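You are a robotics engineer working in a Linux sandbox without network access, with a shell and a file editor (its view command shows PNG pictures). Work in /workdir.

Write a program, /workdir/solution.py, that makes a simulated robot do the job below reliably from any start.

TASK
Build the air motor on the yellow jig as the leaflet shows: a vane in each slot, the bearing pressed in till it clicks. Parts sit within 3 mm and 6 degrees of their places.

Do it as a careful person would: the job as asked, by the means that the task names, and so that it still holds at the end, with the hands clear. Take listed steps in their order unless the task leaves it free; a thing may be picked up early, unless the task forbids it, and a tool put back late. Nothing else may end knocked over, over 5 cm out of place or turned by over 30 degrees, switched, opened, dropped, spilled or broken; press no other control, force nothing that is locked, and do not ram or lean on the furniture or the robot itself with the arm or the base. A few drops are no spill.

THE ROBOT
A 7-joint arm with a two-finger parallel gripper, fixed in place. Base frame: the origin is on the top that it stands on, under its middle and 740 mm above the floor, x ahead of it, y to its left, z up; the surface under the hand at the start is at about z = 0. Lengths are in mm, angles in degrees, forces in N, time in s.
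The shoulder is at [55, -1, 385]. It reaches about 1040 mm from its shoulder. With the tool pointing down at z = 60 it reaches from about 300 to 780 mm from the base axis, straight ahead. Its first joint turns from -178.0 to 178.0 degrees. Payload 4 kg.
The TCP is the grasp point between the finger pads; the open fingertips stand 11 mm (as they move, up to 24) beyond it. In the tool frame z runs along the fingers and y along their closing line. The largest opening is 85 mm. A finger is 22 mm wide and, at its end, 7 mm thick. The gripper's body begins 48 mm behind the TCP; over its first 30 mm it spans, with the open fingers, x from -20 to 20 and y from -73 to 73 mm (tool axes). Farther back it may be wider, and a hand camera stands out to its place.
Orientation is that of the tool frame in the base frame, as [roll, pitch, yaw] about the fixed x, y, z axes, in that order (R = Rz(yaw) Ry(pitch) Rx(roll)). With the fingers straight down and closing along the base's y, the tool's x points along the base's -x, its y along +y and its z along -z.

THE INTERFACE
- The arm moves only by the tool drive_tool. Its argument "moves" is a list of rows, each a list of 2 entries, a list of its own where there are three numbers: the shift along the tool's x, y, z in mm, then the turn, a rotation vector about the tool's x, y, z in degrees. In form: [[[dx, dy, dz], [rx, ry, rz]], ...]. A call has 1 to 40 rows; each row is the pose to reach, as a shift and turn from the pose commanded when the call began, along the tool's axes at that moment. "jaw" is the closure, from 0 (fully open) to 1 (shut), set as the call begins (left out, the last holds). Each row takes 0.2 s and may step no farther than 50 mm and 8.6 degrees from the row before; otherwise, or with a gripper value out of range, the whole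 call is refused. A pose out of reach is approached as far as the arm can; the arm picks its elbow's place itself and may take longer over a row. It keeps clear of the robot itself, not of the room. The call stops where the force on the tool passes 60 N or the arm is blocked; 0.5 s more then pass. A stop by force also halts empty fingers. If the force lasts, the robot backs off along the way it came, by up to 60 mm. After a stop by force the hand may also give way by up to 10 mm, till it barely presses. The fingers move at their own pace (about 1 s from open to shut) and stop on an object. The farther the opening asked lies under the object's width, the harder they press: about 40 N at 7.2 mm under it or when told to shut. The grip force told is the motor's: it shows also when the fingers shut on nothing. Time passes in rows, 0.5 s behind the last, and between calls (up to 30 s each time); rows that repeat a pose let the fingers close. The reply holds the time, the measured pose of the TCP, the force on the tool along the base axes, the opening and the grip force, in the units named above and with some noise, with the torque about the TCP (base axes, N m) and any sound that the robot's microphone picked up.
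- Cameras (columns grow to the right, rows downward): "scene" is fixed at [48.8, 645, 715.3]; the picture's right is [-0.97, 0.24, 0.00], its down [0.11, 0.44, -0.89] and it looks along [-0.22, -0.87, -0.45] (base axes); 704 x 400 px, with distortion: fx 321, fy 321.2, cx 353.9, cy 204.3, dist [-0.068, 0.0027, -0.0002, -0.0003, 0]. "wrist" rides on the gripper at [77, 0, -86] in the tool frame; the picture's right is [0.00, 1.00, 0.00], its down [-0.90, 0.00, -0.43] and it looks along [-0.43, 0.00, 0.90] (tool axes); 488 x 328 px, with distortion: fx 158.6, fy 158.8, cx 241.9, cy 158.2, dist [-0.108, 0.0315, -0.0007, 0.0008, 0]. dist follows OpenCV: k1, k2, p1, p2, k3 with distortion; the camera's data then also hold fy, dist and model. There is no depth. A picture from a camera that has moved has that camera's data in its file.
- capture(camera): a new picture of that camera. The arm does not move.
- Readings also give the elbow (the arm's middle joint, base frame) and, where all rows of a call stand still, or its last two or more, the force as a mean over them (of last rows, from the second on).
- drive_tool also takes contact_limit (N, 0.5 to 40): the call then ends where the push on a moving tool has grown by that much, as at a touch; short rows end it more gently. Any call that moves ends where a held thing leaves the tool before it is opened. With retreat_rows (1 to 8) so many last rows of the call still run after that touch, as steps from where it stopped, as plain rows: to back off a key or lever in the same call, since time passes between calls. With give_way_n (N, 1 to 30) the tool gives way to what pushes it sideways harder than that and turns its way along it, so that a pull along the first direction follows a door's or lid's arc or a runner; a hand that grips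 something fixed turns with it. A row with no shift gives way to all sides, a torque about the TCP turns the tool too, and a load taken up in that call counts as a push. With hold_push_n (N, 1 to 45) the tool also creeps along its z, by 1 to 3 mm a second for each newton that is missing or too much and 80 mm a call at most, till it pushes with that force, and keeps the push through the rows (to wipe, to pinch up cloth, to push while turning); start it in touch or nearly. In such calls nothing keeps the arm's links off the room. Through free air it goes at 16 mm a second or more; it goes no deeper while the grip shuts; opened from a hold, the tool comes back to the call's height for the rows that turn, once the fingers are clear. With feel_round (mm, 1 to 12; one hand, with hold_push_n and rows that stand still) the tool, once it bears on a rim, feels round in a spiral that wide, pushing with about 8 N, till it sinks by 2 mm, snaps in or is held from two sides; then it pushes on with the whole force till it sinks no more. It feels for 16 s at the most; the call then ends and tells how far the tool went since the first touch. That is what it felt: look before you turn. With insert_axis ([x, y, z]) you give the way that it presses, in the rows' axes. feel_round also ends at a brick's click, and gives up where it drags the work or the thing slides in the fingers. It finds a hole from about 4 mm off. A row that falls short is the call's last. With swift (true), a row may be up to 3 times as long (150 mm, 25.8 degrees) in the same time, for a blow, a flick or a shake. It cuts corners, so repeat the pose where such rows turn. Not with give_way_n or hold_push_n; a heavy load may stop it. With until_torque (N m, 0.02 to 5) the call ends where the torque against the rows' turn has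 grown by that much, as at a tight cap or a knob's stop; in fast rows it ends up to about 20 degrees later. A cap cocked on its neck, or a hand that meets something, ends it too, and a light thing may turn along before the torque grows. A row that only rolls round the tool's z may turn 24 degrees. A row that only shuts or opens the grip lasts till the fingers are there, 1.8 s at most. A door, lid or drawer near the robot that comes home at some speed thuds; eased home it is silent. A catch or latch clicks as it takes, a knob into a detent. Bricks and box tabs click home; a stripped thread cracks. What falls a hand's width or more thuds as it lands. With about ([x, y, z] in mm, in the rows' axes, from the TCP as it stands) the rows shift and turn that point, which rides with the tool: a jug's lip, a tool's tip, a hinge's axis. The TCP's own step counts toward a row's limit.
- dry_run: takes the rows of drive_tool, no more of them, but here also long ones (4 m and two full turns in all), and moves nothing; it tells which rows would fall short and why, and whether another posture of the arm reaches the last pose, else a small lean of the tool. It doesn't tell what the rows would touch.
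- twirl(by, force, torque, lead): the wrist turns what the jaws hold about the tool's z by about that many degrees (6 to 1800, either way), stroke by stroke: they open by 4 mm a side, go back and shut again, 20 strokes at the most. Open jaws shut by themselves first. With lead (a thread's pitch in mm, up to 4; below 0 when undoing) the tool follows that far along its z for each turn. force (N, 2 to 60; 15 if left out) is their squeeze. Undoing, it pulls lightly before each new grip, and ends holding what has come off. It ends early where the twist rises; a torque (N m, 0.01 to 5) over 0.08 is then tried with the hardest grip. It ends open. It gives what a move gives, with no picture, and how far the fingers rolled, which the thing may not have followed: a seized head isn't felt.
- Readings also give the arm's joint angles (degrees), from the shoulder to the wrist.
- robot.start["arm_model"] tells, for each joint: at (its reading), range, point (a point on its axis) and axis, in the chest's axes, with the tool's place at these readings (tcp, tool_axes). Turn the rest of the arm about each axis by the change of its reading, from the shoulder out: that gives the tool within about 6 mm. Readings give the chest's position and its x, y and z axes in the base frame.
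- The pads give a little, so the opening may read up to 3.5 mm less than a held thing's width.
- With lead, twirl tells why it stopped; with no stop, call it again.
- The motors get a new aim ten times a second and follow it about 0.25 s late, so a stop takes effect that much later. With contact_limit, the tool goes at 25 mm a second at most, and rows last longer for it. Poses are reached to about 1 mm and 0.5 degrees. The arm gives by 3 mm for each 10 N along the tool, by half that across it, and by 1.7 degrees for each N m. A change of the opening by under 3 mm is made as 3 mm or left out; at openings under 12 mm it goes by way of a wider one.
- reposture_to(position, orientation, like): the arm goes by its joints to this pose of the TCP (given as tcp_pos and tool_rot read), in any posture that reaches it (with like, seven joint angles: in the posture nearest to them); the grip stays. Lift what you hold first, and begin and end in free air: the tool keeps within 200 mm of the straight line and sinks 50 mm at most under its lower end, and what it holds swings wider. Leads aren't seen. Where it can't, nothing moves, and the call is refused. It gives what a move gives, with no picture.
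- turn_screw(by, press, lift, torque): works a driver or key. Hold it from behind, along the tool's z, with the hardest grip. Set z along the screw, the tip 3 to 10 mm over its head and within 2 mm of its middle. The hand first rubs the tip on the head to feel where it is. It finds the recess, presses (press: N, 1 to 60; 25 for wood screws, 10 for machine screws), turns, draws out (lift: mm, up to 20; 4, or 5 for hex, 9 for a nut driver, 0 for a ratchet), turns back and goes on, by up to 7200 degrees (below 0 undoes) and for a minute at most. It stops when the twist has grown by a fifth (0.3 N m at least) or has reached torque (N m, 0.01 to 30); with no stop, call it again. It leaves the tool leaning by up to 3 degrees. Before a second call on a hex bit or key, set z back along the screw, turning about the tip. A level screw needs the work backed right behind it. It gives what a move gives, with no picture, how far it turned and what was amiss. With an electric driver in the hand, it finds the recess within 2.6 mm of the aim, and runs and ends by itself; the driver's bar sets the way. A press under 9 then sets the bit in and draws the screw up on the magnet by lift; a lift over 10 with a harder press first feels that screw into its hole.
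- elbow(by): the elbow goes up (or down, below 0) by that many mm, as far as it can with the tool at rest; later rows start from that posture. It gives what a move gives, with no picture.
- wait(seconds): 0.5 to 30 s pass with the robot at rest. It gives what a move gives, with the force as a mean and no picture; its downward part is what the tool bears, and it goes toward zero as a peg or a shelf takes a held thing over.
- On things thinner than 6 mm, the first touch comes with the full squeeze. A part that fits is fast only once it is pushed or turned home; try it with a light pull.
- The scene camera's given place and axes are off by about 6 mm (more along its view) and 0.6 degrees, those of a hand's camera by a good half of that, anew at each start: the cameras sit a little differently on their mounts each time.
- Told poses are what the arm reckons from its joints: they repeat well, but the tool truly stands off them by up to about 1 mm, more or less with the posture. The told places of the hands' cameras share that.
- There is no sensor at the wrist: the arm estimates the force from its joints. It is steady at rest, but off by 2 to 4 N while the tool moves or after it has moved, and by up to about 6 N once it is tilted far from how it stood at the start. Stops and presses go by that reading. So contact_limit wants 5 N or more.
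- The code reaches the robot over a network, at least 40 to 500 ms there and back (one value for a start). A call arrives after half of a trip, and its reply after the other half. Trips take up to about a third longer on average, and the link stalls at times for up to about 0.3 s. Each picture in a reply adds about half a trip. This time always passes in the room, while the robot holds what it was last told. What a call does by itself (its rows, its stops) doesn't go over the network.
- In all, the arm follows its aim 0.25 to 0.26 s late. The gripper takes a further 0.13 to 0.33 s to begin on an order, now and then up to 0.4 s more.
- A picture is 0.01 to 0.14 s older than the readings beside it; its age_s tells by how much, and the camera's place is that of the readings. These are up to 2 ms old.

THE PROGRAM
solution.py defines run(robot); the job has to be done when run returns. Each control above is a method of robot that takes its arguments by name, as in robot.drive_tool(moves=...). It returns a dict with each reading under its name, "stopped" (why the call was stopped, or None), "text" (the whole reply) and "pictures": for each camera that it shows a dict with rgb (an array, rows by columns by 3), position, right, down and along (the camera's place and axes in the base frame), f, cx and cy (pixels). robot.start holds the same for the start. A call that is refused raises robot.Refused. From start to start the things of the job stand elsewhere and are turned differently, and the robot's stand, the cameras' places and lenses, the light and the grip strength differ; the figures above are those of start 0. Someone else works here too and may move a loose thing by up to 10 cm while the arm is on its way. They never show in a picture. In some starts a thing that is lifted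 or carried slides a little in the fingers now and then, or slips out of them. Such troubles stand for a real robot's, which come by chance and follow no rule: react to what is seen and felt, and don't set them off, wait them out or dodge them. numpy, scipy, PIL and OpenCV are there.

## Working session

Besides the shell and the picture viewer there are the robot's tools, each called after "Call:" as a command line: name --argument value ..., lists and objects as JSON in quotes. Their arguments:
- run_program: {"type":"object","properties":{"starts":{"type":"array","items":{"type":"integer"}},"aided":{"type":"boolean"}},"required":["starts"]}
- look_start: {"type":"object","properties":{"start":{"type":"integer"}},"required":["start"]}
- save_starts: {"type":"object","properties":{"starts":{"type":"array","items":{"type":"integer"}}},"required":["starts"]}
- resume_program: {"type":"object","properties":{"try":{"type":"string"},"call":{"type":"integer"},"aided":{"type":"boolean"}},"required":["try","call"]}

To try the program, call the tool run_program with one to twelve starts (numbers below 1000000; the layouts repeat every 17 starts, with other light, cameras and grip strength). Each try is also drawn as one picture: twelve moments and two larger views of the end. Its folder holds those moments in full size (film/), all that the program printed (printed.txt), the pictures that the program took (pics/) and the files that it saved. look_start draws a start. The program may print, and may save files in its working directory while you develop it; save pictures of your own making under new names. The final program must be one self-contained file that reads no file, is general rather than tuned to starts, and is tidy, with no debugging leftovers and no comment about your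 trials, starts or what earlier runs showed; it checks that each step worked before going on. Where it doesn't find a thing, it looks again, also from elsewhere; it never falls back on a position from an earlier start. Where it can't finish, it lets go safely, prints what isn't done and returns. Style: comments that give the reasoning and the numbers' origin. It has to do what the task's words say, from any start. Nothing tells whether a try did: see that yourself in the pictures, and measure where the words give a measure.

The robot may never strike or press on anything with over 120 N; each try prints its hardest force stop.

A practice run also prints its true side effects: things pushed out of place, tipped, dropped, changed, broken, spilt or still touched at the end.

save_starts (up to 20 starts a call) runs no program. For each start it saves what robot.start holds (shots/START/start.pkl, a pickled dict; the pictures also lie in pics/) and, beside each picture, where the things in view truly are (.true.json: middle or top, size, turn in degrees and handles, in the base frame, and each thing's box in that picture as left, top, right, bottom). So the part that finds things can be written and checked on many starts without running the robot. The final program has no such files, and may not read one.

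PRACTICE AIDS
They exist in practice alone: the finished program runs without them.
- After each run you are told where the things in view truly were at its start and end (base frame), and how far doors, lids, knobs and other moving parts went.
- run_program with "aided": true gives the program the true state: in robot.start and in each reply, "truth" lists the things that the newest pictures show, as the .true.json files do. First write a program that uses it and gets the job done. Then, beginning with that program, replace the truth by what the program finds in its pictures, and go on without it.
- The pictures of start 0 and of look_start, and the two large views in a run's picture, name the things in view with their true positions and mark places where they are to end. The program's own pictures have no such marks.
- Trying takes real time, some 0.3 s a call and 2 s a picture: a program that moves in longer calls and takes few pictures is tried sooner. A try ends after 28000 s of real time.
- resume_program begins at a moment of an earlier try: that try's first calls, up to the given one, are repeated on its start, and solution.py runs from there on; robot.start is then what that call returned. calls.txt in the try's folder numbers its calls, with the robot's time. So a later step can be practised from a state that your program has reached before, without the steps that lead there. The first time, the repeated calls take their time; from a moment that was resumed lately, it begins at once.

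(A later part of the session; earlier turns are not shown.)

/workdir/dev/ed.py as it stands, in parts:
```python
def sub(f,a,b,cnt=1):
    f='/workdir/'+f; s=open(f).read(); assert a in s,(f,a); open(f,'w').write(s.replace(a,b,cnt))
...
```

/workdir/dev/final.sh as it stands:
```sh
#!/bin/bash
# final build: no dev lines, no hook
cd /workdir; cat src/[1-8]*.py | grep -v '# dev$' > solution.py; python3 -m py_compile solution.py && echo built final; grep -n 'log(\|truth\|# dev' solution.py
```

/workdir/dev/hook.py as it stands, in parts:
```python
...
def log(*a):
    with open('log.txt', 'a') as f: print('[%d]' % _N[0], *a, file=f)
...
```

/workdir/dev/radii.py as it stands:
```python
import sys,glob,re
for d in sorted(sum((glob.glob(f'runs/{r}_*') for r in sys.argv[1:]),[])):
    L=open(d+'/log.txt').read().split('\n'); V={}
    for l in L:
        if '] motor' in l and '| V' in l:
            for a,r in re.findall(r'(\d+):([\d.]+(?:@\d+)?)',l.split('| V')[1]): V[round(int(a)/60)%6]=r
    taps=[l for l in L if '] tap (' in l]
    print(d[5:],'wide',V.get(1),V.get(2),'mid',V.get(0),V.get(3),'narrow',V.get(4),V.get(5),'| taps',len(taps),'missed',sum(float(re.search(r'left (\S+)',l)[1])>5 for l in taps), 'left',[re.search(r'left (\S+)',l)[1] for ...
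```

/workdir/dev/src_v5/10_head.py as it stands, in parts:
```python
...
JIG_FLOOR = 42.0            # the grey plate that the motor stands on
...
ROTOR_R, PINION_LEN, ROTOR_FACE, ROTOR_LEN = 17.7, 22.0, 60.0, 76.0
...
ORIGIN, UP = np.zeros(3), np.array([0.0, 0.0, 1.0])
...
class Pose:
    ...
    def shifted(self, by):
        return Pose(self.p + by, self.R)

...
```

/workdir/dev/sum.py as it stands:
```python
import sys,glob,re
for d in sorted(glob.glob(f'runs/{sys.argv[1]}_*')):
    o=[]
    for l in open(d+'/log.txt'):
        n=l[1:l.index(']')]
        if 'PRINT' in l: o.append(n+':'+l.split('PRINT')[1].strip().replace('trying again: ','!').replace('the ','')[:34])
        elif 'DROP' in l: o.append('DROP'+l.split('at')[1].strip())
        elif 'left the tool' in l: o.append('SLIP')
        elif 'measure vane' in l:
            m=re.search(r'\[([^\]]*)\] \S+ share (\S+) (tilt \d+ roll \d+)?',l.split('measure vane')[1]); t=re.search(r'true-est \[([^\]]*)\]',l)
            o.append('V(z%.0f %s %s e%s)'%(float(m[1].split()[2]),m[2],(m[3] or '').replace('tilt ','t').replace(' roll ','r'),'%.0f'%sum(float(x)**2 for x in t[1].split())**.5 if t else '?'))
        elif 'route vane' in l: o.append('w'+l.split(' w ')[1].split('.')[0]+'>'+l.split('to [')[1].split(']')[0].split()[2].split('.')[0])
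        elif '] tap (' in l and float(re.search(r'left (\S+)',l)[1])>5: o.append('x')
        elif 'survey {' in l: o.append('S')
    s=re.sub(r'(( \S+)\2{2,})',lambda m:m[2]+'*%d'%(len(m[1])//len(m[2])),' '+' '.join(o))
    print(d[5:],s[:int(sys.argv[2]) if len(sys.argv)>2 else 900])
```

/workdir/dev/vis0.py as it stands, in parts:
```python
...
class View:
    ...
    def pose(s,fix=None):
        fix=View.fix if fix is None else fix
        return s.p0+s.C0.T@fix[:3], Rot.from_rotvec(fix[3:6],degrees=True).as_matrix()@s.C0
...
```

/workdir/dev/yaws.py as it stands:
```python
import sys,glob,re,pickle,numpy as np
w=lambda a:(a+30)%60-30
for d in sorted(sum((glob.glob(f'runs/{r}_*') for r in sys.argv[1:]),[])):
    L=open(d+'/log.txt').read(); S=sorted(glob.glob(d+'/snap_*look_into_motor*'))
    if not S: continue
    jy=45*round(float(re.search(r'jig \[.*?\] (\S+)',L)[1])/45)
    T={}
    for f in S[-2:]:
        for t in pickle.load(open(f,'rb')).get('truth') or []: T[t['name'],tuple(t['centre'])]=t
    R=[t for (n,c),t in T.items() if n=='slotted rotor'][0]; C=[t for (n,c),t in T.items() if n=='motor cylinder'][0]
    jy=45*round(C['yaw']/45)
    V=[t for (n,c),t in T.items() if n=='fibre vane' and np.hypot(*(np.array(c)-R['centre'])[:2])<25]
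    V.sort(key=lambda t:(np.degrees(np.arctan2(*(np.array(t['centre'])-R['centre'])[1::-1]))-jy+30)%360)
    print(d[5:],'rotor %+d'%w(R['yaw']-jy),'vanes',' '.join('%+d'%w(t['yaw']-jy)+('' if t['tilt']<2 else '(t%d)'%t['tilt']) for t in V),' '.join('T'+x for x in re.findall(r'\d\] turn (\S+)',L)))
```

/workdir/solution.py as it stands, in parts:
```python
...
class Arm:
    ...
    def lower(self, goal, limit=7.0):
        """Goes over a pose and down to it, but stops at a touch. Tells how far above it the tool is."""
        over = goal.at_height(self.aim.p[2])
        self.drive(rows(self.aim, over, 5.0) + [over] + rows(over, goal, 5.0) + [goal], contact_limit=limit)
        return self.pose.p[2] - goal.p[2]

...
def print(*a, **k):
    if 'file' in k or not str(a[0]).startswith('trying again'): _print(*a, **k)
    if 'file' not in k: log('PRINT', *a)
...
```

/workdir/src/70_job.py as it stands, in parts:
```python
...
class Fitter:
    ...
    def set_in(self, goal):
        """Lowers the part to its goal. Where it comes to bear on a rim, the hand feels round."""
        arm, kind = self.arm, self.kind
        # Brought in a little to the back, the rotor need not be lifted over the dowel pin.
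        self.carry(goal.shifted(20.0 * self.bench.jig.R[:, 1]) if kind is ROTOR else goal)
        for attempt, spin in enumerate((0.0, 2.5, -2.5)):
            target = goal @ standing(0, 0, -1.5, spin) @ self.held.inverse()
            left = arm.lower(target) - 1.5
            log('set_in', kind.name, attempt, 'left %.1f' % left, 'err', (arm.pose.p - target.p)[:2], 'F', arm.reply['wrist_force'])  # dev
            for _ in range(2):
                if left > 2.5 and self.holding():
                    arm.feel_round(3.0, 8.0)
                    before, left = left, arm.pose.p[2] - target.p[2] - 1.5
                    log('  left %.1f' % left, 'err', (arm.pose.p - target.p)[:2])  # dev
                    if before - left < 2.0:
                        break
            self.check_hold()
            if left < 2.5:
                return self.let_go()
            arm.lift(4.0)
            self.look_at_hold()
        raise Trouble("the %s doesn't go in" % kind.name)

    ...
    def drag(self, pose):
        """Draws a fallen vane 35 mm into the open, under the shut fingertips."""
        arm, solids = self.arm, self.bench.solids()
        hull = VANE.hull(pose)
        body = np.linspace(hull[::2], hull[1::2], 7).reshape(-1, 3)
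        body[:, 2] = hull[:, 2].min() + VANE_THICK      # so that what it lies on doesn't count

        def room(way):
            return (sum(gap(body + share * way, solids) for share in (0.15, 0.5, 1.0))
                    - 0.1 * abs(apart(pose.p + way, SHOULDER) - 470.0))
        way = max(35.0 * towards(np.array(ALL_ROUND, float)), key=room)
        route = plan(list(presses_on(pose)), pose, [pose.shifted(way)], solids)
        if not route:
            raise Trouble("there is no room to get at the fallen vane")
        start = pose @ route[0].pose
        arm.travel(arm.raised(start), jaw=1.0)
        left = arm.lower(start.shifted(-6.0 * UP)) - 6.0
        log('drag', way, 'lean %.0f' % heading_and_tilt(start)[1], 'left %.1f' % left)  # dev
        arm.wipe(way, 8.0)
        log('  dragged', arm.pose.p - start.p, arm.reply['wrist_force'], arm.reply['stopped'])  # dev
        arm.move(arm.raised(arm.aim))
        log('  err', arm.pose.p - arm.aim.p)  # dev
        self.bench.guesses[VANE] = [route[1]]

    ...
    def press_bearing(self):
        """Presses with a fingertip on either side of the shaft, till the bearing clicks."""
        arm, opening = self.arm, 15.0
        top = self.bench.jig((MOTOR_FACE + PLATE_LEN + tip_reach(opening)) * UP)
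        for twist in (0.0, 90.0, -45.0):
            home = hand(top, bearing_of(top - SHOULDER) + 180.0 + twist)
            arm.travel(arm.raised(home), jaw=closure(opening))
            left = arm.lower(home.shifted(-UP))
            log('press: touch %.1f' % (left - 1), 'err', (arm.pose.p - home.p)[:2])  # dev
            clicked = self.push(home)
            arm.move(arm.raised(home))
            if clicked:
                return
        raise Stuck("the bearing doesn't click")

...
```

Call:
run_program --starts '[65,80,81,82,83,84,85,86,87,88,89,90]' --aided true

```text
start 65: the program ran to its end; ended at 795 s after 351 calls; force stops 0; side effects: none; picture: runs/053_start65/film.png
truly, at the start (base frame, mm): slotted rotor middle [571.0, -203.0, 38.0], turned -47.0 degrees; motor cylinder middle [478.0, -27.0, 19.0], turned 165.0 degrees; fibre vane middle [378.0, -304.0, 25.0], turned 19.0 degrees; fibre vane middle [390.0, -338.0, 25.0], turned 19.0 degrees; fibre vane middle [401.0, -372.0, 25.0], turned 19.0 degrees; fibre vane middle [413.0, -406.0, 25.0], turned 19.0 degrees; fibre vane middle [425.0, -440.0, 25.0], turned 19.0 degrees; fibre vane middle [437.0, -474.0, 25.0], turned 19.0 degrees; end plate middle [725.0, -509.0, 8.0], turned 166.0 degrees; rotor bearing middle [679.0, -372.0, 4.0], turned 90.0 degrees; leaflet middle [649.0, 75.0, 133.0], turned -39.0 degrees; rotor block middle [354.0, 0.0, 15.0], turned -45.0 degrees
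truly, at the end (base frame, mm): slotted rotor middle [453.0, -184.0, 58.0], turned 14.0 degrees; motor cylinder middle [453.0, -184.0, 61.0], turned -46.0 degrees; end plate middle [452.0, -184.0, 88.0], turned -43.0 degrees; rotor bearing middle [452.0, -184.0, 92.0], turned 89.0 degrees; rotor block middle [354.0, 0.0, 15.0], turned -45.0 degrees; vane rack middle [407.0, -389.0, 10.0], turned -71.0 degrees; leaflet middle [649.0, 75.0, 133.0], turned -39.0 degrees
All parts are in, and the bearing has clicked.

start 80: the program ran to its end; ended at 872 s after 341 calls; force stops 0; side effects: none; picture: runs/053_start80/film.png
truly, at the start (base frame, mm): slotted rotor middle [597.0, -254.0, 38.0], turned 72.0 degrees; motor cylinder middle [273.0, -223.0, 19.0], turned -160.0 degrees; fibre vane middle [630.0, -470.0, 25.0], turned 55.0 degrees; fibre vane middle [659.0, -490.0, 25.0], turned 55.0 degrees; end plate middle [484.0, -317.0, 8.0], turned -133.0 degrees; rotor bearing middle [413.0, -400.0, 4.0], turned -133.0 degrees; vane rack middle [585.0, -439.0, 10.0], turned -35.0 degrees
truly, at the end (base frame, mm): slotted rotor middle [417.0, -219.0, 58.0], turned 135.0 degrees; motor cylinder middle [418.0, -219.0, 61.0], turned -46.0 degrees; end plate middle [417.0, -219.0, 88.0], turned -45.0 degrees; rotor bearing middle [417.0, -219.0, 92.0], turned -120.0 degrees; rotor block middle [318.0, -35.0, 15.0], turned -45.0 degrees; leaflet middle [629.0, -4.0, 133.0], turned -48.0 degrees; vane rack middle [585.0, -438.0, 10.0], turned -35.0 degrees
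All parts are in, and the bearing has clicked.

start 81: the program ran to its end; ended at 540 s after 236 calls; force stops 0; side effects: none; picture: runs/053_start81/film.png
truly, at the start (base frame, mm): slotted rotor middle [294.0, 76.0, 38.0], turned -33.0 degrees; motor cylinder middle [303.0, -163.0, 19.0], turned -140.0 degrees; fibre vane middle [655.0, -309.0, 25.0], turned 69.0 degrees; end plate middle [512.0, -488.0, 8.0], turned -67.0 degrees; rotor bearing middle [778.0, -219.0, 4.0], turned 103.0 degrees
truly, at the end (base frame, mm): slotted rotor middle [488.0, -148.0, 58.0], turned -46.0 degrees; motor cylinder middle [488.0, -148.0, 61.0], turned -44.0 degrees; end plate middle [488.0, -148.0, 88.0], turned -45.0 degrees; rotor bearing middle [488.0, -148.0, 92.0], turned 101.0 degrees; vane rack middle [572.0, -277.0, 10.0], turned -21.0 degrees; rotor block middle [389.0, 36.0, 15.0], turned -45.0 degrees; leaflet middle [681.0, 70.0, 133.0], turned -31.0 degrees
All parts are in, and the bearing has clicked.

start 82: the program ran to its end; ended at 555 s after 245 calls; force stops 0; side effects: none; picture: runs/053_start82/film.png
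truly, at the start (base frame, mm): slotted rotor middle [571.0, -203.0, 38.0], turned -47.0 degrees; motor cylinder middle [478.0, -27.0, 19.0], turned 165.0 degrees; fibre vane middle [413.0, -406.0, 25.0], turned 19.0 degrees; fibre vane middle [425.0, -440.0, 25.0], turned 19.0 degrees; fibre vane middle [437.0, -474.0, 25.0], turned 19.0 degrees; end plate middle [725.0, -509.0, 8.0], turned 166.0 degrees; rotor bearing middle [679.0, -372.0, 4.0], turned 90.0 degrees; vane rack middle [407.0, -389.0, 10.0], turned -71.0 degrees; rotor block middle [354.0, 0.0, 15.0], turned -45.0 degrees
truly, at the end (base frame, mm): slotted rotor middle [453.0, -184.0, 58.0], turned -46.0 degrees; motor cylinder middle [453.0, -184.0, 61.0], turned -45.0 degrees; end plate middle [453.0, -184.0, 88.0], turned -44.0 degrees; rotor bearing middle [453.0, -184.0, 92.0], turned 84.0 degrees; rotor block middle [354.0, 0.0, 15.0], turned -45.0 degrees; vane rack middle [407.0, -389.0, 10.0], turned -71.0 degrees; leaflet middle [649.0, 75.0, 133.0], turned -39.0 degrees
All parts are in, and the bearing has clicked.

start 83: the program ran to its end; ended at 531 s after 242 calls; force stops 0; side effects: none; picture: runs/053_start83/film.png
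truly, at the start (base frame, mm): slotted rotor middle [303.0, 390.0, 38.0], turned -64.0 degrees; motor cylinder middle [468.0, 94.0, 19.0], turned 133.0 degrees; end plate middle [637.0, 565.0, 8.0], turned -26.0 degrees; rotor bearing middle [270.0, 325.0, 4.0], turned -164.0 degrees; leaflet middle [123.0, 521.0, 133.0], turned 44.0 degrees; rotor block middle [177.0, 177.0, 15.0], turned 45.0 degrees
truly, at the end (base frame, mm): slotted rotor middle [361.0, 276.0, 58.0], turned -134.0 degrees; motor cylinder middle [361.0, 276.0, 61.0], turned 43.0 degrees; end plate middle [361.0, 276.0, 88.0], turned 44.0 degrees; rotor bearing middle [361.0, 276.0, 92.0], turned -149.0 degrees; vane rack middle [553.0, 227.0, 10.0], turned 25.0 degrees; rotor block middle [177.0, 177.0, 15.0], turned 45.0 degrees; leaflet middle [123.0, 521.0, 133.0], turned 44.0 degrees
All parts are in, and the bearing has clicked.

start 84: the program ran to its end; ended at 610 s after 249 calls; force stops 0; side effects: none; picture: runs/053_start84/film.png
truly, at the start (base frame, mm): slotted rotor middle [408.0, -248.0, 38.0], turned -111.0 degrees; motor cylinder middle [371.0, -131.0, 19.0], turned -104.0 degrees; fibre vane middle [583.0, -305.0, 25.0], turned 49.0 degrees; fibre vane middle [610.0, -328.0, 25.0], turned 49.0 degrees; fibre vane middle [637.0, -352.0, 25.0], turned 49.0 degrees; fibre vane middle [664.0, -375.0, 25.0], turned 49.0 degrees; fibre vane middle [691.0, -399.0, 25.0], turned 49.0 degrees; fibre vane middle [719.0, -423.0, 25.0], turned 49.0 degrees; end plate middle [646.0, -67.0, 8.0], turned 38.0 degrees; rotor bearing middle [542.0, -476.0, 4.0], turned -69.0 degrees; rotor block middle [424.0, 0.0, 15.0], turned -45.0 degrees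; leaflet middle [819.0, -4.0, 133.0], turned -44.0 degrees
truly, at the end (base frame, mm): slotted rotor middle [523.0, -184.0, 58.0], turned -46.0 degrees; motor cylinder middle [523.0, -184.0, 61.0], turned -45.0 degrees; end plate middle [524.0, -184.0, 88.0], turned -45.0 degrees; rotor bearing middle [524.0, -184.0, 92.0], turned -58.0 degrees; rotor block middle [424.0, 0.0, 15.0], turned -45.0 degrees; vane rack middle [650.0, -363.0, 10.0], turned -41.0 degrees; leaflet middle [819.0, -4.0, 133.0], turned -44.0 degrees
All parts are in, and the bearing has clicked.

start 85: the program ran to its end; ended at 632 s after 274 calls; force stops 0; side effects: none; picture: runs/053_start85/film.png
truly, at the start (base frame, mm): slotted rotor middle [591.0, -326.0, 38.0], turned -67.0 degrees; motor cylinder middle [387.0, -353.0, 19.0], turned 144.0 degrees; fibre vane middle [553.0, -405.0, 25.0], turned 41.0 degrees; fibre vane middle [576.0, -432.0, 25.0], turned 41.0 degrees; fibre vane middle [600.0, -459.0, 25.0], turned 41.0 degrees; fibre vane middle [624.0, -486.0, 25.0], turned 41.0 degrees; fibre vane middle [648.0, -513.0, 25.0], turned 41.0 degrees; fibre vane middle [672.0, -540.0, 25.0], turned 41.0 degrees; end plate middle [529.0, -187.0, 8.0], turned -117.0 degrees; rotor bearing middle [443.0, -565.0, 4.0], turned -164.0 degrees; leaflet middle [705.0, -115.0, 133.0], turned -41.0 degrees; rotor block middle [354.0, -71.0, 15.0], turned -45.0 degrees
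truly, at the end (base frame, mm): slotted rotor middle [453.0, -255.0, 58.0], turned 15.0 degrees; motor cylinder middle [453.0, -255.0, 61.0], turned -45.0 degrees; end plate middle [453.0, -255.0, 88.0], turned -46.0 degrees; rotor bearing middle [453.0, -255.0, 92.0], turned -147.0 degrees; rotor block middle [354.0, -71.0, 15.0], turned -45.0 degrees; leaflet middle [705.0, -115.0, 133.0], turned -41.0 degrees; vane rack middle [612.0, -471.0, 10.0], turned -49.0 degrees
All parts are in, and the bearing has clicked.

start 86: the program ran to its end; ended at 519 s after 231 calls; force stops 0; side effects: none; picture: runs/053_start86/film.png
truly, at the start (base frame, mm): slotted rotor middle [381.0, -291.0, 38.0], turned -26.0 degrees; motor cylinder middle [483.0, 52.0, 19.0], turned -14.0 degrees; fibre vane middle [600.0, -353.0, 25.0], turned 73.0 degrees; end plate middle [542.0, -484.0, 8.0], turned 125.0 degrees; rotor bearing middle [483.0, -285.0, 4.0], turned -175.0 degrees; leaflet middle [755.0, 4.0, 133.0], turned -45.0 degrees; rotor block middle [354.0, 0.0, 15.0], turned -45.0 degrees
truly, at the end (base frame, mm): slotted rotor middle [453.0, -184.0, 58.0], turned 76.0 degrees; motor cylinder middle [453.0, -184.0, 61.0], turned -45.0 degrees; end plate middle [453.0, -184.0, 88.0], turned -44.0 degrees; rotor bearing middle [453.0, -184.0, 92.0], turned -155.0 degrees; rotor block middle [354.0, 0.0, 15.0], turned -45.0 degrees; vane rack middle [651.0, -369.0, 10.0], turned -16.0 degrees; leaflet middle [755.0, 4.0, 133.0], turned -45.0 degrees
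All parts are in, and the bearing has clicked.

start 87: the program ran to its end; ended at 514 s after 232 calls; force stops 0; side effects: none; picture: runs/053_start87/film.png
truly, at the start (base frame, mm): slotted rotor middle [335.0, -153.0, 46.0], turned 58.0 degrees; motor cylinder middle [251.0, -202.0, 19.0], turned 54.0 degrees; fibre vane middle [519.0, -232.0, 25.0], turned 46.0 degrees; fibre vane middle [545.0, -257.0, 25.0], turned 46.0 degrees; fibre vane middle [571.0, -282.0, 25.0], turned 46.0 degrees; fibre vane middle [597.0, -307.0, 25.0], turned 46.0 degrees; fibre vane middle [623.0, -332.0, 25.0], turned 46.0 degrees; fibre vane middle [649.0, -357.0, 25.0], turned 46.0 degrees; end plate middle [366.0, -316.0, 8.0], turned 174.0 degrees; rotor bearing middle [533.0, -64.0, 4.0], turned -140.0 degrees; leaflet middle [538.0, 120.0, 133.0], turned -43.0 degrees; vane rack middle [584.0, -295.0, 10.0], turned -44.0 degrees; rotor block middle [283.0, 0.0, 15.0], turned -45.0 degrees
truly, at the end (base frame, mm): slotted rotor middle [382.0, -184.0, 58.0], turned -165.0 degrees; motor cylinder middle [382.0, -184.0, 61.0], turned -45.0 degrees; end plate middle [382.0, -184.0, 88.0], turned -45.0 degrees; rotor bearing middle [382.0, -184.0, 92.0], turned 150.0 degrees; rotor block middle [283.0, 0.0, 15.0], turned -45.0 degrees; vane rack middle [584.0, -294.0, 10.0], turned -44.0 degrees; leaflet middle [538.0, 120.0, 133.0], turned -43.0 degrees
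All parts are in, and the bearing has clicked.

start 88: the program ran to its end; ended at 853 s after 340 calls; force stops 0; side effects: none; picture: runs/053_start88/film.png
truly, at the start (base frame, mm): slotted rotor middle [104.0, -249.0, 38.0], turned 101.0 degrees; motor cylinder middle [16.0, -390.0, 19.0], turned 179.0 degrees; fibre vane middle [216.0, -632.0, 25.0], turned -9.0 degrees; fibre vane middle [210.0, -667.0, 25.0], turned -9.0 degrees; fibre vane middle [204.0, -703.0, 25.0], turned -9.0 degrees; fibre vane middle [199.0, -738.0, 25.0], turned -9.0 degrees; end plate middle [288.0, -408.0, 8.0], turned -165.0 degrees; rotor bearing middle [102.0, -344.0, 4.0], turned 78.0 degrees; leaflet middle [484.0, -461.0, 133.0], turned -91.0 degrees; rotor block middle [200.0, -250.0, 15.0], turned -90.0 degrees
truly, at the end (base frame, mm): slotted rotor middle [140.0, -450.0, 58.0], turned -30.0 degrees; motor cylinder middle [140.0, -450.0, 61.0], turned -90.0 degrees; end plate middle [140.0, -451.0, 88.0], turned -90.0 degrees; rotor bearing middle [140.0, -451.0, 92.0], turned 132.0 degrees; rotor block middle [200.0, -250.0, 15.0], turned -90.0 degrees; vane rack middle [202.0, -720.0, 10.0], turned -99.0 degrees; leaflet middle [484.0, -461.0, 133.0], turned -91.0 degrees
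All parts are in, and the bearing has clicked.

start 89: the program ran to its end; ended at 523 s after 230 calls; force stops 0; side effects: none; picture: runs/053_start89/film.png
truly, at the start (base frame, mm): slotted rotor middle [403.0, -97.0, 38.0], turned 35.0 degrees; motor cylinder middle [353.0, -239.0, 19.0], turned -158.0 degrees; end plate middle [476.0, 65.0, 8.0], turned -46.0 degrees; rotor bearing middle [502.0, -458.0, 4.0], turned -45.0 degrees; vane rack middle [530.0, -357.0, 10.0], turned -68.0 degrees; rotor block middle [389.0, 36.0, 15.0], turned -45.0 degrees
truly, at the end (base frame, mm): slotted rotor middle [488.0, -148.0, 58.0], turned 75.0 degrees; motor cylinder middle [488.0, -149.0, 61.0], turned -45.0 degrees; end plate middle [488.0, -148.0, 88.0], turned -45.0 degrees; rotor bearing middle [488.0, -148.0, 92.0], turned -55.0 degrees; rotor block middle [389.0, 36.0, 15.0], turned -45.0 degrees; vane rack middle [530.0, -357.0, 10.0], turned -68.0 degrees; leaflet middle [703.0, 102.0, 133.0], turned -44.0 degrees
All parts are in, and the bearing has clicked.

start 90: the program ran to its end; ended at 681 s after 273 calls; force stops 0; side effects: none; picture: runs/053_start90/film.png
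truly, at the start (base frame, mm): slotted rotor middle [326.0, -293.0, 38.0], turned 115.0 degrees; motor cylinder middle [469.0, -137.0, 19.0], turned 68.0 degrees; fibre vane middle [523.0, -403.0, 25.0], turned 70.0 degrees; fibre vane middle [557.0, -415.0, 25.0], turned 70.0 degrees; fibre vane middle [590.0, -428.0, 25.0], turned 70.0 degrees; fibre vane middle [624.0, -440.0, 25.0], turned 70.0 degrees; fibre vane middle [658.0, -453.0, 25.0], turned 70.0 degrees; fibre vane middle [692.0, -465.0, 25.0], turned 70.0 degrees; end plate middle [360.0, -382.0, 8.0], turned 68.0 degrees; rotor bearing middle [638.0, -315.0, 4.0], turned 116.0 degrees; leaflet middle [730.0, -142.0, 133.0], turned -49.0 degrees; rotor block middle [354.0, -71.0, 15.0], turned -45.0 degrees; vane rack middle [607.0, -434.0, 10.0], turned -20.0 degrees
truly, at the end (base frame, mm): slotted rotor middle [453.0, -255.0, 58.0], turned -165.0 degrees; motor cylinder middle [453.0, -254.0, 61.0], turned -44.0 degrees; end plate middle [453.0, -255.0, 88.0], turned -45.0 degrees; rotor bearing middle [453.0, -255.0, 92.0], turned 107.0 degrees; rotor block middle [354.0, -71.0, 15.0], turned -45.0 degrees; vane rack middle [607.0, -434.0, 10.0], turned -20.0 degrees; leaflet middle [730.0, -142.0, 133.0], turned -49.0 degrees
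All parts are in, and the bearing has clicked.
```

```bash
cd /workdir; python3 dev/sum.py 053 500; python3 dev/radii.py 053; python3 dev/yaws.py 053
```

```text
053_start65  S w3>49 SLIP 30:!stopped in row 12: held thing lef V(z20 0.49 t90r0 e50) S V(z5 0.67 t90r90 e1) w3>5 V(z5 0.65 t90r90 e0) w3>109 w3>49 SLIP 59:!stopped in row 13: held thing lef V(z19 0.41 t90r90 e27) S V(z19 0.67  e1) w3>49*4 w10>71 105:All parts are in, and bearing has 
053_start80  S SLIP 19:!stopped in row 18: held thing lef S SLIP 42:!stopped in row 13: held thing lef S w3>49*4 w10>71 w10>71 97:All parts are in, and bearing has 
053_start81  S w3>49*4 w10>71 w10>71 65:All parts are in, and bearing has 
053_start82  S w3>49*5 w10>71 64:All parts are in, and bearing has 
053_start83  S w3>49 x*3 w3>49*3 w10>71 w10>71 64:All parts are in, and bearing has 
053_start84  S w3>49*4 w10>71 w10>71 64:All parts are in, and bearing has 
053_start85  S w3>49*3 w10>6 V(z25 0.99  e1) w3>49 w10>71 w10>71 69:All parts are in, and bearing has 
053_start86  S w3>49*4 w10>71 w10>71 62:All parts are in, and bearing has 
053_start87  S w3>49*5 w10>71 64:All parts are in, and bearing has 
053_start88  S w3>49*3 w10>6 V(z25 1.01  e1) w3>49 w10>6 V(z25 1.00  e1) w3>49 w10>6 V(z25 0.93  e1) w3>49 91:All parts are in, and bearing has 
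053_start89  S w3>49*4 x w10>71 w10>71 62:All parts are in, and bearing has 
053_start90  S w3>49*4 w10>71 w10>71 61:!fingers didn't shut on bearing S 76:All parts are in, and bearing has 
053_start65 wide 12.4 12.4 mid 12.8 12.7 narrow 13.3 12.6 | taps 6 missed 0 left []
053_start80 wide 13.6 13.3 mid 12.7 14.1 narrow 13.6 13.6 | taps 6 missed 0 left []
053_start81 wide 12.4 13.3 mid 12.7 12.7 narrow 14.6 12.6 | taps 6 missed 0 left []
053_start82 wide 13.3 12.4 mid 13.5 12.7 narrow 13.3 13.6 | taps 6 missed 0 left []
053_start83 wide 12.4 12.4 mid 12.7 12.8 narrow 13.6 13.6 | taps 9 missed 3 left []
053_start84 wide 13.3 13.6 mid 12.7 12.7 narrow 13.3 12.6 | taps 6 missed 0 left []
053_start85 wide 12.6 13.3 mid 12.7 12.7 narrow 13.6 13.6 | taps 7 missed 0 left []
053_start86 wide 13.6 13.6 mid 12.7 12.7 narrow 12.4 13.3 | taps 6 missed 0 left []
053_start87 wide 15.5 14.6 mid 12.0 14.1 narrow 14.3 12.4 | taps 6 missed 0 left []
053_start88 wide 13.0 12.5 mid 13.0 13.0 narrow 13.4 13.9 | taps 9 missed 0 left []
053_start89 wide 12.6 13.3 mid 12.0 12.7 narrow 13.3 13.6 | taps 7 missed 1 left []
053_start90 wide 12.6 13.3 mid 12.7 12.7 narrow 12.4 12.4 | taps 6 missed 0 left []
053_start65 rotor -1 vanes -1 +0 -2 -1 -1 -2(t180) T[-0.
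053_start80 rotor +0 vanes +1 +0 +1 +2 +0 +0 T2
053_start81 rotor -1 vanes +0 -2 +0 -1 -2 -1 T[-0.1
053_start82 rotor -1 vanes +0 +1 +0 +0 -3 +1 T-61 T[-0.
053_start83 rotor +1 vanes +2 +0 -1 +2 +0 +3 T-2 T[
053_start84 rotor -1 vanes -1 +0 +0 +1 -1 -1 T-3
053_start85 rotor +0 vanes +1 +0 +0 +0 -1 +1 
053_start86 rotor +1 vanes +1 +1 +0 -1 +0 +3 
053_start87 rotor +0 vanes +0 -1 -1 -2 -3 +0 T[0. T61 T[
053_start88 rotor +0 vanes +3 +3 +0 +0 -1 -2 T[-0. T181 T2
053_start89 rotor +0 vanes +0 +3 +0 +0 +2 +1 
053_start90 rotor +0 vanes +2 +1 +0 +0 +1 -1 T2
```

```bash
cd /workdir; dev/final.sh; wc solution.py; python3 - <<'E'
import ast,re,collections
s=open('/workdir/solution.py').read(); t=ast.parse(s)
names=set()
for n in ast.walk(t):
    if isinstance(n,(ast.FunctionDef,ast.ClassDef)): names.add(n.name)
    elif isinstance(n,ast.Name) and isinstance(n.ctx,ast.Store): names.add(n.id)
    elif isinstance(n,ast.Attribute) and isinstance(n.ctx,ast.Store): names.add(n.attr)
    elif isinstance(n,ast.alias): names.add(n.asname or n.name)
print('unused:',[n for n in names if len(re.findall(r'\b'+n+r'\b',s))<2])
# locals stored but never loaded
for f in ast.walk(t):
    if isinstance(f,ast.FunctionDef):
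        st={n.id for n in ast.walk(f) if isinstance(n,ast.Name) and isinstance(n.ctx,ast.Store)}|{a.arg for a in f.args.args}
        ld={n.id for n in ast.walk(f) if isinstance(n,ast.Name) and isinstance(n.ctx,ast.Load)}
        u=st-ld-{'_','self'}
        if u: print(f.name,u)
print('long lines',[i+1 for i,l in enumerate(s.split('\n')) if len(l)>120])
print([l for l in s.split('\n') if re.search(r'\b(trial|start \d|run \d|earlier|tried|debug|open\(|pickle|was seen|showed)\b',l)])
E
sed -n 1,75p solution.py
```

```text
built final
222:        usual = np.abs(np.log((colours + 1) / (np.median(colours, 0) + 1))).max(1).argsort()
  1981  12928 100136 solution.py
unused: ['__matmul__', '__call__', 'MOTOR_TOP']
always {'eye', 'across'}
overhead {'across'}
in_front {'across'}
past_shaft {'across'}
set_in {'attempt'}
drag {'left'}
press_bearing {'left'}
long lines []
['    """The job can\'t go on; the message says what was seen or felt."""', '    """A step did not work out, but may be tried again."""', '    Gives the model points that found one, its place and normal, and how many were tried."""', '    found, tried = [], 0', '        tried += len(points)', '    return found[:, :3], found[:, 3:5], found[:, 5:], tried', '    tried = max(sum(f[3] for f in found), FEWEST_POINTS * len(views))', '    return pose_of(x), float((np.abs(misses(x)) < 0.7).sum() / tried)']
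"""Builds the air motor on the yellow jig, in the leaflet's order: rotor, cylinder,
six vanes, end plate, bearing.

Everything is found with the hand camera. Its mount is off by several millimetres,
so it is first calibrated on the jig. Parts are then measured by fitting their edges,
on the bench and again in the fingers, and each one is felt into place.
Lengths are in mm, angles in degrees, forces in N.
"""
from collections import namedtuple
from contextlib import suppress
from dataclasses import dataclass
from functools import lru_cache

import cv2
import numpy as np
from scipy import ndimage
from scipy.spatial.transform import Rotation

# The jig, measured by touch and from close pictures. Its x runs along the base plate,
# its y to the back of the bench; the dowel pin stands in front, on the label's side.
JIG_HALF = (65.3, 42.2)
JIG_BASE_TOP = 8.0
JIG_FLOOR = 42.0            # the grey plate that the motor stands on
JIG_RIM_TOP, JIG_RIM_R = 47.0, 33.0
PIN_AT, PIN_TOP = 23.0, 92.0

# The parts, from close pictures. Each has its origin in the middle of its underside,
# z up and, if it has a dowel hole, that hole at y = -PIN_AT like the jig's pin.
ROTOR_R, PINION_LEN, ROTOR_FACE, ROTOR_LEN = 17.7, 22.0, 60.0, 76.0
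SLOT_WIDTH, SHAFT_R, PINION_R = 4.0, 5.0, 6.3
SHAFT_MIDDLE = (ROTOR_FACE + ROTOR_LEN) / 2
CYLINDER_R, CYLINDER_LEN, BORE_R, BORE_SHIFT = 27.0, 38.0, 21.0, 2.4
PLATE_R, BOSS_R, PLATE_FLANGE, PLATE_LEN = 27.0, 16.4, 7.0, 15.0
BEARING_R, BEARING_LEN = 13.0, 8.0
VANE_WIDTH, VANE_THICK, VANE_LEN = 10.0, 3.0, 38.0
VANE_PLACE = 12.7           # a vane's middle from the rotor's axis, when flush with its side
RACK_HALF, RACK_TOP, RACK_PITCH, RACK_FLOOR = (110.0, 20.0), 19.0, 36.0, 6.0
BLOCK_HALF, BLOCK_TOP = (40.0, 35.0), 29.0      # a wooden block that the job doesn't need
MOTOR_FACE = JIG_FLOOR + CYLINDER_LEN   # top of rotor body, vanes and cylinder when home
MOTOR_TOP = JIG_FLOOR - PINION_LEN + ROTOR_LEN

# The robot, from its description and its arm model.
STAND_R = 125.0             # its round foot, from pictures
JAW_SPAN = 85.0
FINGER_HALF = 11.0
CAMERA_AT = np.array([77.0, 0.0, -86.0])
CAMERA_AXES = np.array([[0.0, 1.0, 0.0], [-0.9023, 0.0, -0.431], [-0.431, 0.0, 0.9023]])

ORIGIN, UP = np.zeros(3), np.array([0.0, 0.0, 1.0])


class Stuck(Exception):
    """The job can't go on; the message says what was seen or felt."""


class Trouble(Stuck):
    """A step did not work out, but may be tried again."""


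class Missed(Trouble):
    """The fingers didn't get hold of a part."""


# ---------------------------------------------------------------- geometry

def turn(axis, angle):
    return Rotation.from_euler(axis, angle, degrees=True).as_matrix()


def rotation(vector):
    return Rotation.from_rotvec(vector, degrees=True).as_matrix()


def rotation_vector(matrix):
    return Rotation.from_matrix(matrix).as_rotvec(degrees=True)
```

```bash
cd /workdir; cat > /tmp/e.py <<'E'
exec(open('dev/ed.py').read())
sub('src/10_head.py','MOTOR_TOP = JIG_FLOOR - PINION_LEN + ROTOR_LEN\n','')
f='src/70_job.py'
sub(f,'for attempt, spin in enumerate((0.0, 2.5, -2.5)):','for spin in (0.0, 2.5, -2.5):')
sub(f,"log('set_in', kind.name, attempt,","log('set_in', kind.name, spin,")
sub(f,'left = arm.lower(start.shifted(-6.0 * UP)) - 6.0','arm.lower(start.shifted(-6.0 * UP))')
sub(f,"'left %.1f' % left)  # dev\n        arm.wipe","'left %.1f' % (arm.pose.p[2] - start.p[2]))  # dev\n        arm.wipe")
sub(f,'left = arm.lower(home.shifted(-UP))','arm.lower(home.shifted(-UP))')
sub(f,"log('press: touch %.1f' % (left - 1),","log('press: touch %.1f' % (arm.pose.p[2] - home.p[2]),")
E
python3 /tmp/e.py; grep -n MOTOR_TOP src/*.py dev/hook.py; dev/final.sh; md5sum solution.py; cp solution.py dev/final_a.py
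```

```text
built final
221:        usual = np.abs(np.log((colours + 1) / (np.median(colours, 0) + 1))).max(1).argsort()
a448407bee61d836a12c944508ee64d9  solution.py
```

Call:
run_program --starts '[91,92,93,94,95,96,97,98,99,100,101,102]' --aided false

```text
start 91: the program ran to its end; ended at 546 s after 226 calls; force stops 0; side effects: none; picture: runs/054_start91/film.png
truly, at the start (base frame, mm): slotted rotor middle [538.0, -81.0, 38.0], turned -15.0 degrees; motor cylinder middle [522.0, 15.0, 19.0], turned -157.0 degrees; fibre vane middle [449.0, -213.0, 25.0], turned 59.0 degrees; fibre vane middle [480.0, -232.0, 25.0], turned 59.0 degrees; fibre vane middle [511.0, -250.0, 25.0], turned 59.0 degrees; fibre vane middle [541.0, -269.0, 25.0], turned 59.0 degrees; fibre vane middle [572.0, -288.0, 25.0], turned 59.0 degrees; fibre vane middle [603.0, -307.0, 25.0], turned 59.0 degrees; end plate middle [344.0, -130.0, 8.0], turned 80.0 degrees; rotor bearing middle [560.0, -157.0, 4.0], turned -95.0 degrees; vane rack middle [526.0, -260.0, 10.0], turned -31.0 degrees
truly, at the end (base frame, mm): slotted rotor middle [417.0, -78.0, 58.0], turned 15.0 degrees; motor cylinder middle [417.0, -78.0, 61.0], turned -45.0 degrees; end plate middle [418.0, -78.0, 88.0], turned -45.0 degrees; rotor bearing middle [418.0, -78.0, 92.0], turned -91.0 degrees; rotor block middle [318.0, 106.0, 15.0], turned -45.0 degrees; vane rack middle [526.0, -260.0, 10.0], turned -31.0 degrees; leaflet middle [578.0, 202.0, 133.0], turned -39.0 degrees
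All parts are in, and the bearing has clicked.

start 92: the program ran to its end; ended at 656 s after 265 calls; force stops 0; side effects: none; picture: runs/054_start92/film.png
truly, at the start (base frame, mm): slotted rotor middle [524.0, -175.0, 38.0], turned 174.0 degrees; motor cylinder middle [238.0, -251.0, 19.0], turned 65.0 degrees; fibre vane middle [550.0, -400.0, 25.0], turned 70.0 degrees; fibre vane middle [584.0, -413.0, 25.0], turned 70.0 degrees; fibre vane middle [618.0, -425.0, 25.0], turned 70.0 degrees; fibre vane middle [652.0, -437.0, 25.0], turned 70.0 degrees; fibre vane middle [685.0, -449.0, 25.0], turned 70.0 degrees; end plate middle [362.0, -421.0, 8.0], turned 121.0 degrees; rotor bearing middle [572.0, -283.0, 4.0], turned -173.0 degrees; rotor block middle [354.0, -71.0, 15.0], turned -45.0 degrees; vane rack middle [635.0, -431.0, 10.0], turned -20.0 degrees
truly, at the end (base frame, mm): slotted rotor middle [453.0, -254.0, 58.0], turned -106.0 degrees; motor cylinder middle [453.0, -255.0, 61.0], turned -46.0 degrees; end plate middle [453.0, -254.0, 88.0], turned -45.0 degrees; rotor bearing middle [453.0, -254.0, 92.0], turned -176.0 degrees; rotor block middle [354.0, -71.0, 15.0], turned -45.0 degrees; leaflet middle [736.0, -155.0, 133.0], turned -43.0 degrees; vane rack middle [634.0, -431.0, 10.0], turned -20.0 degrees
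All parts are in, and the bearing has clicked.

start 93: the program ran to its end; ended at 603 s after 270 calls; force stops 0; side effects: none; picture: runs/054_start93/film.png
truly, at the start (base frame, mm): slotted rotor middle [260.0, -130.0, 38.0], turned 61.0 degrees; motor cylinder middle [144.0, -153.0, 19.0], turned 80.0 degrees; fibre vane middle [449.0, -288.0, 25.0], turned 45.0 degrees; fibre vane middle [475.0, -313.0, 25.0], turned 45.0 degrees; fibre vane middle [500.0, -339.0, 25.0], turned 45.0 degrees; fibre vane middle [526.0, -364.0, 25.0], turned 45.0 degrees; fibre vane middle [551.0, -390.0, 25.0], turned 45.0 degrees; fibre vane middle [577.0, -415.0, 25.0], turned 45.0 degrees; end plate middle [437.0, -84.0, 8.0], turned -155.0 degrees; rotor bearing middle [302.0, -264.0, 4.0], turned 64.0 degrees; leaflet middle [526.0, 88.0, 133.0], turned -40.0 degrees; rotor block middle [283.0, 0.0, 15.0], turned -45.0 degrees
truly, at the end (base frame, mm): slotted rotor middle [382.0, -184.0, 58.0], turned 15.0 degrees; motor cylinder middle [382.0, -184.0, 61.0], turned -46.0 degrees; end plate middle [382.0, -184.0, 88.0], turned -44.0 degrees; rotor bearing middle [382.0, -184.0, 92.0], turned 78.0 degrees; rotor block middle [283.0, 0.0, 15.0], turned -45.0 degrees; vane rack middle [513.0, -352.0, 10.0], turned -45.0 degrees; leaflet middle [526.0, 88.0, 133.0], turned -40.0 degrees
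All parts are in, and the bearing has clicked.

start 94: the program ran to its end; ended at 668 s after 299 calls; force stops 0; side effects: none; picture: runs/054_start94/film.png
truly, at the start (base frame, mm): slotted rotor middle [591.0, -278.0, 18.0], turned -124.0 degrees; motor cylinder middle [362.0, -192.0, 19.0], turned 38.0 degrees; fibre vane middle [508.0, -423.0, 25.0], turned 78.0 degrees; fibre vane middle [543.0, -430.0, 25.0], turned 78.0 degrees; fibre vane middle [578.0, -437.0, 25.0], turned 78.0 degrees; fibre vane middle [613.0, -445.0, 25.0], turned 78.0 degrees; fibre vane middle [649.0, -452.0, 25.0], turned 78.0 degrees; fibre vane middle [684.0, -460.0, 25.0], turned 78.0 degrees; end plate middle [504.0, -117.0, 8.0], turned 16.0 degrees; rotor bearing middle [695.0, -311.0, 4.0], turned 74.0 degrees; rotor block middle [389.0, -35.0, 15.0], turned -45.0 degrees; leaflet middle [742.0, -25.0, 133.0], turned -40.0 degrees
truly, at the end (base frame, mm): slotted rotor middle [488.0, -219.0, 58.0], turned 135.0 degrees; motor cylinder middle [488.0, -219.0, 61.0], turned -45.0 degrees; end plate middle [488.0, -219.0, 88.0], turned -45.0 degrees; rotor bearing middle [488.0, -219.0, 92.0], turned 56.0 degrees; rotor block middle [389.0, -35.0, 15.0], turned -45.0 degrees; vane rack middle [596.0, -441.0, 10.0], turned -12.0 degrees; leaflet middle [742.0, -25.0, 133.0], turned -40.0 degrees
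trying again: the fingers didn't shut on the rotor
All parts are in, and the bearing has clicked.

start 95: the program ran to its end; ended at 580 s after 253 calls; force stops 0; side effects: none; picture: runs/054_start95/film.png
truly, at the start (base frame, mm): slotted rotor middle [335.0, -148.0, 38.0], turned 55.0 degrees; motor cylinder middle [436.0, -39.0, 19.0], turned -163.0 degrees; fibre vane middle [350.0, -279.0, 25.0], turned 73.0 degrees; fibre vane middle [385.0, -289.0, 25.0], turned 73.0 degrees; fibre vane middle [419.0, -300.0, 25.0], turned 73.0 degrees; fibre vane middle [453.0, -310.0, 25.0], turned 73.0 degrees; fibre vane middle [488.0, -321.0, 25.0], turned 73.0 degrees; fibre vane middle [522.0, -331.0, 25.0], turned 73.0 degrees; end plate middle [563.0, -155.0, 8.0], turned 38.0 degrees; rotor bearing middle [668.0, -355.0, 4.0], turned -27.0 degrees; vane rack middle [436.0, -305.0, 10.0], turned -17.0 degrees; leaflet middle [705.0, 39.0, 133.0], turned -43.0 degrees
truly, at the end (base frame, mm): slotted rotor middle [417.0, -148.0, 58.0], turned 135.0 degrees; motor cylinder middle [418.0, -148.0, 61.0], turned -45.0 degrees; end plate middle [417.0, -149.0, 88.0], turned -45.0 degrees; rotor bearing middle [417.0, -149.0, 92.0], turned -27.0 degrees; vane rack middle [436.0, -305.0, 10.0], turned -17.0 degrees; rotor block middle [318.0, 35.0, 15.0], turned -45.0 degrees; leaflet middle [705.0, 39.0, 133.0], turned -43.0 degrees
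trying again: the fingers didn't shut on the end plate
All parts are in, and the bearing has clicked.

start 96: the program ran to its end; ended at 852 s after 316 calls; force stops 0; side effects: none; picture: runs/054_start96/film.png
truly, at the start (base frame, mm): slotted rotor middle [451.0, 175.0, 38.0], turned 68.0 degrees; motor cylinder middle [291.0, -107.0, 19.0], turned -58.0 degrees; fibre vane middle [590.0, -10.0, 25.0], turned 90.0 degrees; fibre vane middle [626.0, -10.0, 25.0], turned 90.0 degrees; fibre vane middle [662.0, -10.0, 25.0], turned 90.0 degrees; fibre vane middle [698.0, -10.0, 25.0], turned 90.0 degrees; fibre vane middle [734.0, -10.0, 25.0], turned 90.0 degrees; fibre vane middle [770.0, -10.0, 25.0], turned 90.0 degrees; end plate middle [792.0, 176.0, 8.0], turned -160.0 degrees; rotor bearing middle [668.0, -120.0, 4.0], turned 109.0 degrees; vane rack middle [680.0, -10.0, 10.0], turned 0.0 degrees
truly, at the end (base frame, mm): slotted rotor middle [450.0, 40.0, 58.0], turned -58.0 degrees; motor cylinder middle [450.0, 40.0, 61.0], turned 0.0 degrees; end plate middle [451.0, 40.0, 88.0], turned -1.0 degrees; rotor bearing middle [451.0, 40.0, 92.0], turned 132.0 degrees; rotor block middle [250.0, 100.0, 15.0], turned 0.0 degrees; vane rack middle [679.0, -10.0, 10.0], turned 0.0 degrees; leaflet middle [501.0, 369.0, 133.0], turned 4.0 degrees
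trying again: the rotor doesn't go in
trying again: the bearing doesn't go in
All parts are in, and the bearing has clicked.

start 97: the program ran to its end; ended at 537 s after 232 calls; force stops 0; side effects: none; picture: runs/054_start97/film.png
truly, at the start (base frame, mm): slotted rotor middle [597.0, -254.0, 38.0], turned 72.0 degrees; motor cylinder middle [273.0, -223.0, 19.0], turned -160.0 degrees; end plate middle [484.0, -317.0, 8.0], turned -133.0 degrees; rotor bearing middle [413.0, -400.0, 4.0], turned -133.0 degrees; vane rack middle [585.0, -439.0, 10.0], turned -35.0 degrees; leaflet middle [629.0, -4.0, 133.0], turned -48.0 degrees
truly, at the end (base frame, mm): slotted rotor middle [417.0, -219.0, 58.0], turned 135.0 degrees; motor cylinder middle [418.0, -219.0, 61.0], turned -45.0 degrees; end plate middle [418.0, -219.0, 88.0], turned -45.0 degrees; rotor bearing middle [418.0, -219.0, 92.0], turned -130.0 degrees; rotor block middle [318.0, -35.0, 15.0], turned -45.0 degrees; leaflet middle [629.0, -4.0, 133.0], turned -48.0 degrees; vane rack middle [585.0, -439.0, 10.0], turned -35.0 degrees
All parts are in, and the bearing has clicked.

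start 98: the program ran to its end; ended at 628 s after 258 calls; force stops 0; side effects: none; picture: runs/054_start98/film.png
truly, at the start (base frame, mm): slotted rotor middle [294.0, 76.0, 38.0], turned -33.0 degrees; motor cylinder middle [303.0, -163.0, 19.0], turned -140.0 degrees; fibre vane middle [622.0, -296.0, 25.0], turned 69.0 degrees; fibre vane middle [655.0, -310.0, 25.0], turned 69.0 degrees; end plate middle [512.0, -488.0, 8.0], turned -67.0 degrees; rotor bearing middle [778.0, -220.0, 4.0], turned 103.0 degrees
truly, at the end (base frame, mm): slotted rotor middle [488.0, -148.0, 58.0], turned 135.0 degrees; motor cylinder middle [488.0, -148.0, 61.0], turned -45.0 degrees; end plate middle [488.0, -148.0, 88.0], turned -45.0 degrees; rotor bearing middle [488.0, -148.0, 92.0], turned 88.0 degrees; vane rack middle [571.0, -277.0, 10.0], turned -21.0 degrees; rotor block middle [389.0, 35.0, 15.0], turned -45.0 degrees; leaflet middle [681.0, 70.0, 133.0], turned -31.0 degrees
All parts are in, and the bearing has clicked.

start 99: the program ran to its end; ended at 598 s after 265 calls; force stops 0; side effects: none; picture: runs/054_start99/film.png
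truly, at the start (base frame, mm): slotted rotor middle [571.0, -203.0, 38.0], turned -47.0 degrees; motor cylinder middle [478.0, -27.0, 19.0], turned 165.0 degrees; fibre vane middle [378.0, -304.0, 25.0], turned 19.0 degrees; fibre vane middle [390.0, -338.0, 25.0], turned 19.0 degrees; fibre vane middle [401.0, -372.0, 25.0], turned 19.0 degrees; fibre vane middle [413.0, -406.0, 25.0], turned 19.0 degrees; fibre vane middle [425.0, -440.0, 25.0], turned 19.0 degrees; fibre vane middle [437.0, -474.0, 25.0], turned 19.0 degrees; end plate middle [725.0, -509.0, 8.0], turned 166.0 degrees; rotor bearing middle [679.0, -372.0, 4.0], turned 90.0 degrees; rotor block middle [354.0, 0.0, 15.0], turned -45.0 degrees; leaflet middle [649.0, 75.0, 133.0], turned -39.0 degrees; vane rack middle [407.0, -389.0, 10.0], turned -71.0 degrees
truly, at the end (base frame, mm): slotted rotor middle [452.0, -183.0, 58.0], turned 15.0 degrees; motor cylinder middle [452.0, -184.0, 61.0], turned -44.0 degrees; end plate middle [453.0, -183.0, 88.0], turned -44.0 degrees; rotor bearing middle [453.0, -183.0, 92.0], turned 83.0 degrees; rotor block middle [354.0, 0.0, 15.0], turned -45.0 degrees; vane rack middle [407.0, -389.0, 10.0], turned -71.0 degrees; leaflet middle [649.0, 75.0, 133.0], turned -39.0 degrees
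trying again: the fingers didn't shut on the bearing
trying again: the fingers didn't shut on the bearing
trying again: the fingers didn't shut on the bearing
All parts are in, and the bearing has clicked.

start 100: the program ran to its end; ended at 555 s after 244 calls; force stops 0; side effects: none; picture: runs/054_start100/film.png
truly, at the start (base frame, mm): slotted rotor middle [303.0, 390.0, 38.0], turned -64.0 degrees; motor cylinder middle [468.0, 94.0, 19.0], turned 133.0 degrees; fibre vane middle [472.0, 189.0, 25.0], turned 115.0 degrees; fibre vane middle [504.0, 205.0, 25.0], turned 115.0 degrees; fibre vane middle [537.0, 220.0, 25.0], turned 115.0 degrees; fibre vane middle [570.0, 235.0, 25.0], turned 115.0 degrees; fibre vane middle [602.0, 250.0, 25.0], turned 115.0 degrees; fibre vane middle [635.0, 265.0, 25.0], turned 115.0 degrees; end plate middle [637.0, 565.0, 8.0], turned -26.0 degrees; rotor bearing middle [270.0, 325.0, 4.0], turned -164.0 degrees; vane rack middle [553.0, 227.0, 10.0], turned 25.0 degrees
truly, at the end (base frame, mm): slotted rotor middle [361.0, 276.0, 58.0], turned -135.0 degrees; motor cylinder middle [361.0, 276.0, 61.0], turned 45.0 degrees; end plate middle [361.0, 276.0, 88.0], turned 45.0 degrees; rotor bearing middle [361.0, 276.0, 92.0], turned -165.0 degrees; vane rack middle [553.0, 227.0, 10.0], turned 25.0 degrees; rotor block middle [177.0, 177.0, 15.0], turned 45.0 degrees; leaflet middle [123.0, 521.0, 133.0], turned 44.0 degrees
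All parts are in, and the bearing has clicked.

start 101: the program ran to its end; ended at 782 s after 303 calls; force stops 0; side effects: none; picture: runs/054_start101/film.png
truly, at the start (base frame, mm): slotted rotor middle [408.0, -248.0, 38.0], turned -111.0 degrees; motor cylinder middle [371.0, -131.0, 19.0], turned -104.0 degrees; fibre vane middle [582.0, -305.0, 25.0], turned 49.0 degrees; fibre vane middle [610.0, -329.0, 25.0], turned 49.0 degrees; end plate middle [646.0, -68.0, 8.0], turned 37.0 degrees; rotor bearing middle [541.0, -477.0, 4.0], turned -69.0 degrees; vane rack middle [650.0, -364.0, 10.0], turned -41.0 degrees
truly, at the end (base frame, mm): slotted rotor middle [523.0, -184.0, 58.0], turned -46.0 degrees; motor cylinder middle [524.0, -184.0, 61.0], turned -45.0 degrees; end plate middle [523.0, -184.0, 88.0], turned -44.0 degrees; rotor bearing middle [523.0, -184.0, 92.0], turned -55.0 degrees; rotor block middle [424.0, 0.0, 15.0], turned -45.0 degrees; vane rack middle [651.0, -364.0, 10.0], turned -41.0 degrees; leaflet middle [819.0, -4.0, 133.0], turned -44.0 degrees
trying again: stopped in row 8: the held thing left the tool; the commanded pose is now the measured one
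All parts are in, and the bearing has clicked.

start 102: the program ran to its end; ended at 886 s after 329 calls; force stops 0; side effects: none; picture: runs/054_start102/film.png
truly, at the start (base frame, mm): slotted rotor middle [591.0, -326.0, 38.0], turned -67.0 degrees; motor cylinder middle [387.0, -353.0, 19.0], turned 144.0 degrees; fibre vane middle [552.0, -405.0, 25.0], turned 41.0 degrees; fibre vane middle [576.0, -432.0, 25.0], turned 41.0 degrees; fibre vane middle [600.0, -459.0, 25.0], turned 41.0 degrees; fibre vane middle [624.0, -486.0, 25.0], turned 41.0 degrees; fibre vane middle [648.0, -513.0, 25.0], turned 41.0 degrees; fibre vane middle [672.0, -540.0, 25.0], turned 41.0 degrees; end plate middle [528.0, -187.0, 8.0], turned -117.0 degrees; rotor bearing middle [443.0, -565.0, 4.0], turned -164.0 degrees; leaflet middle [705.0, -115.0, 133.0], turned -41.0 degrees; rotor block middle [354.0, -71.0, 15.0], turned -45.0 degrees
truly, at the end (base frame, mm): slotted rotor middle [453.0, -254.0, 58.0], turned 15.0 degrees; motor cylinder middle [453.0, -254.0, 61.0], turned -44.0 degrees; end plate middle [453.0, -255.0, 88.0], turned -45.0 degrees; rotor bearing middle [453.0, -255.0, 92.0], turned -135.0 degrees; rotor block middle [354.0, -71.0, 15.0], turned -45.0 degrees; leaflet middle [705.0, -115.0, 133.0], turned -41.0 degrees; vane rack middle [612.0, -472.0, 10.0], turned -49.0 degrees
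trying again: stopped in row 5: the held thing left the tool; the commanded pose is now the measured one
All parts are in, and the bearing has clicked.
```

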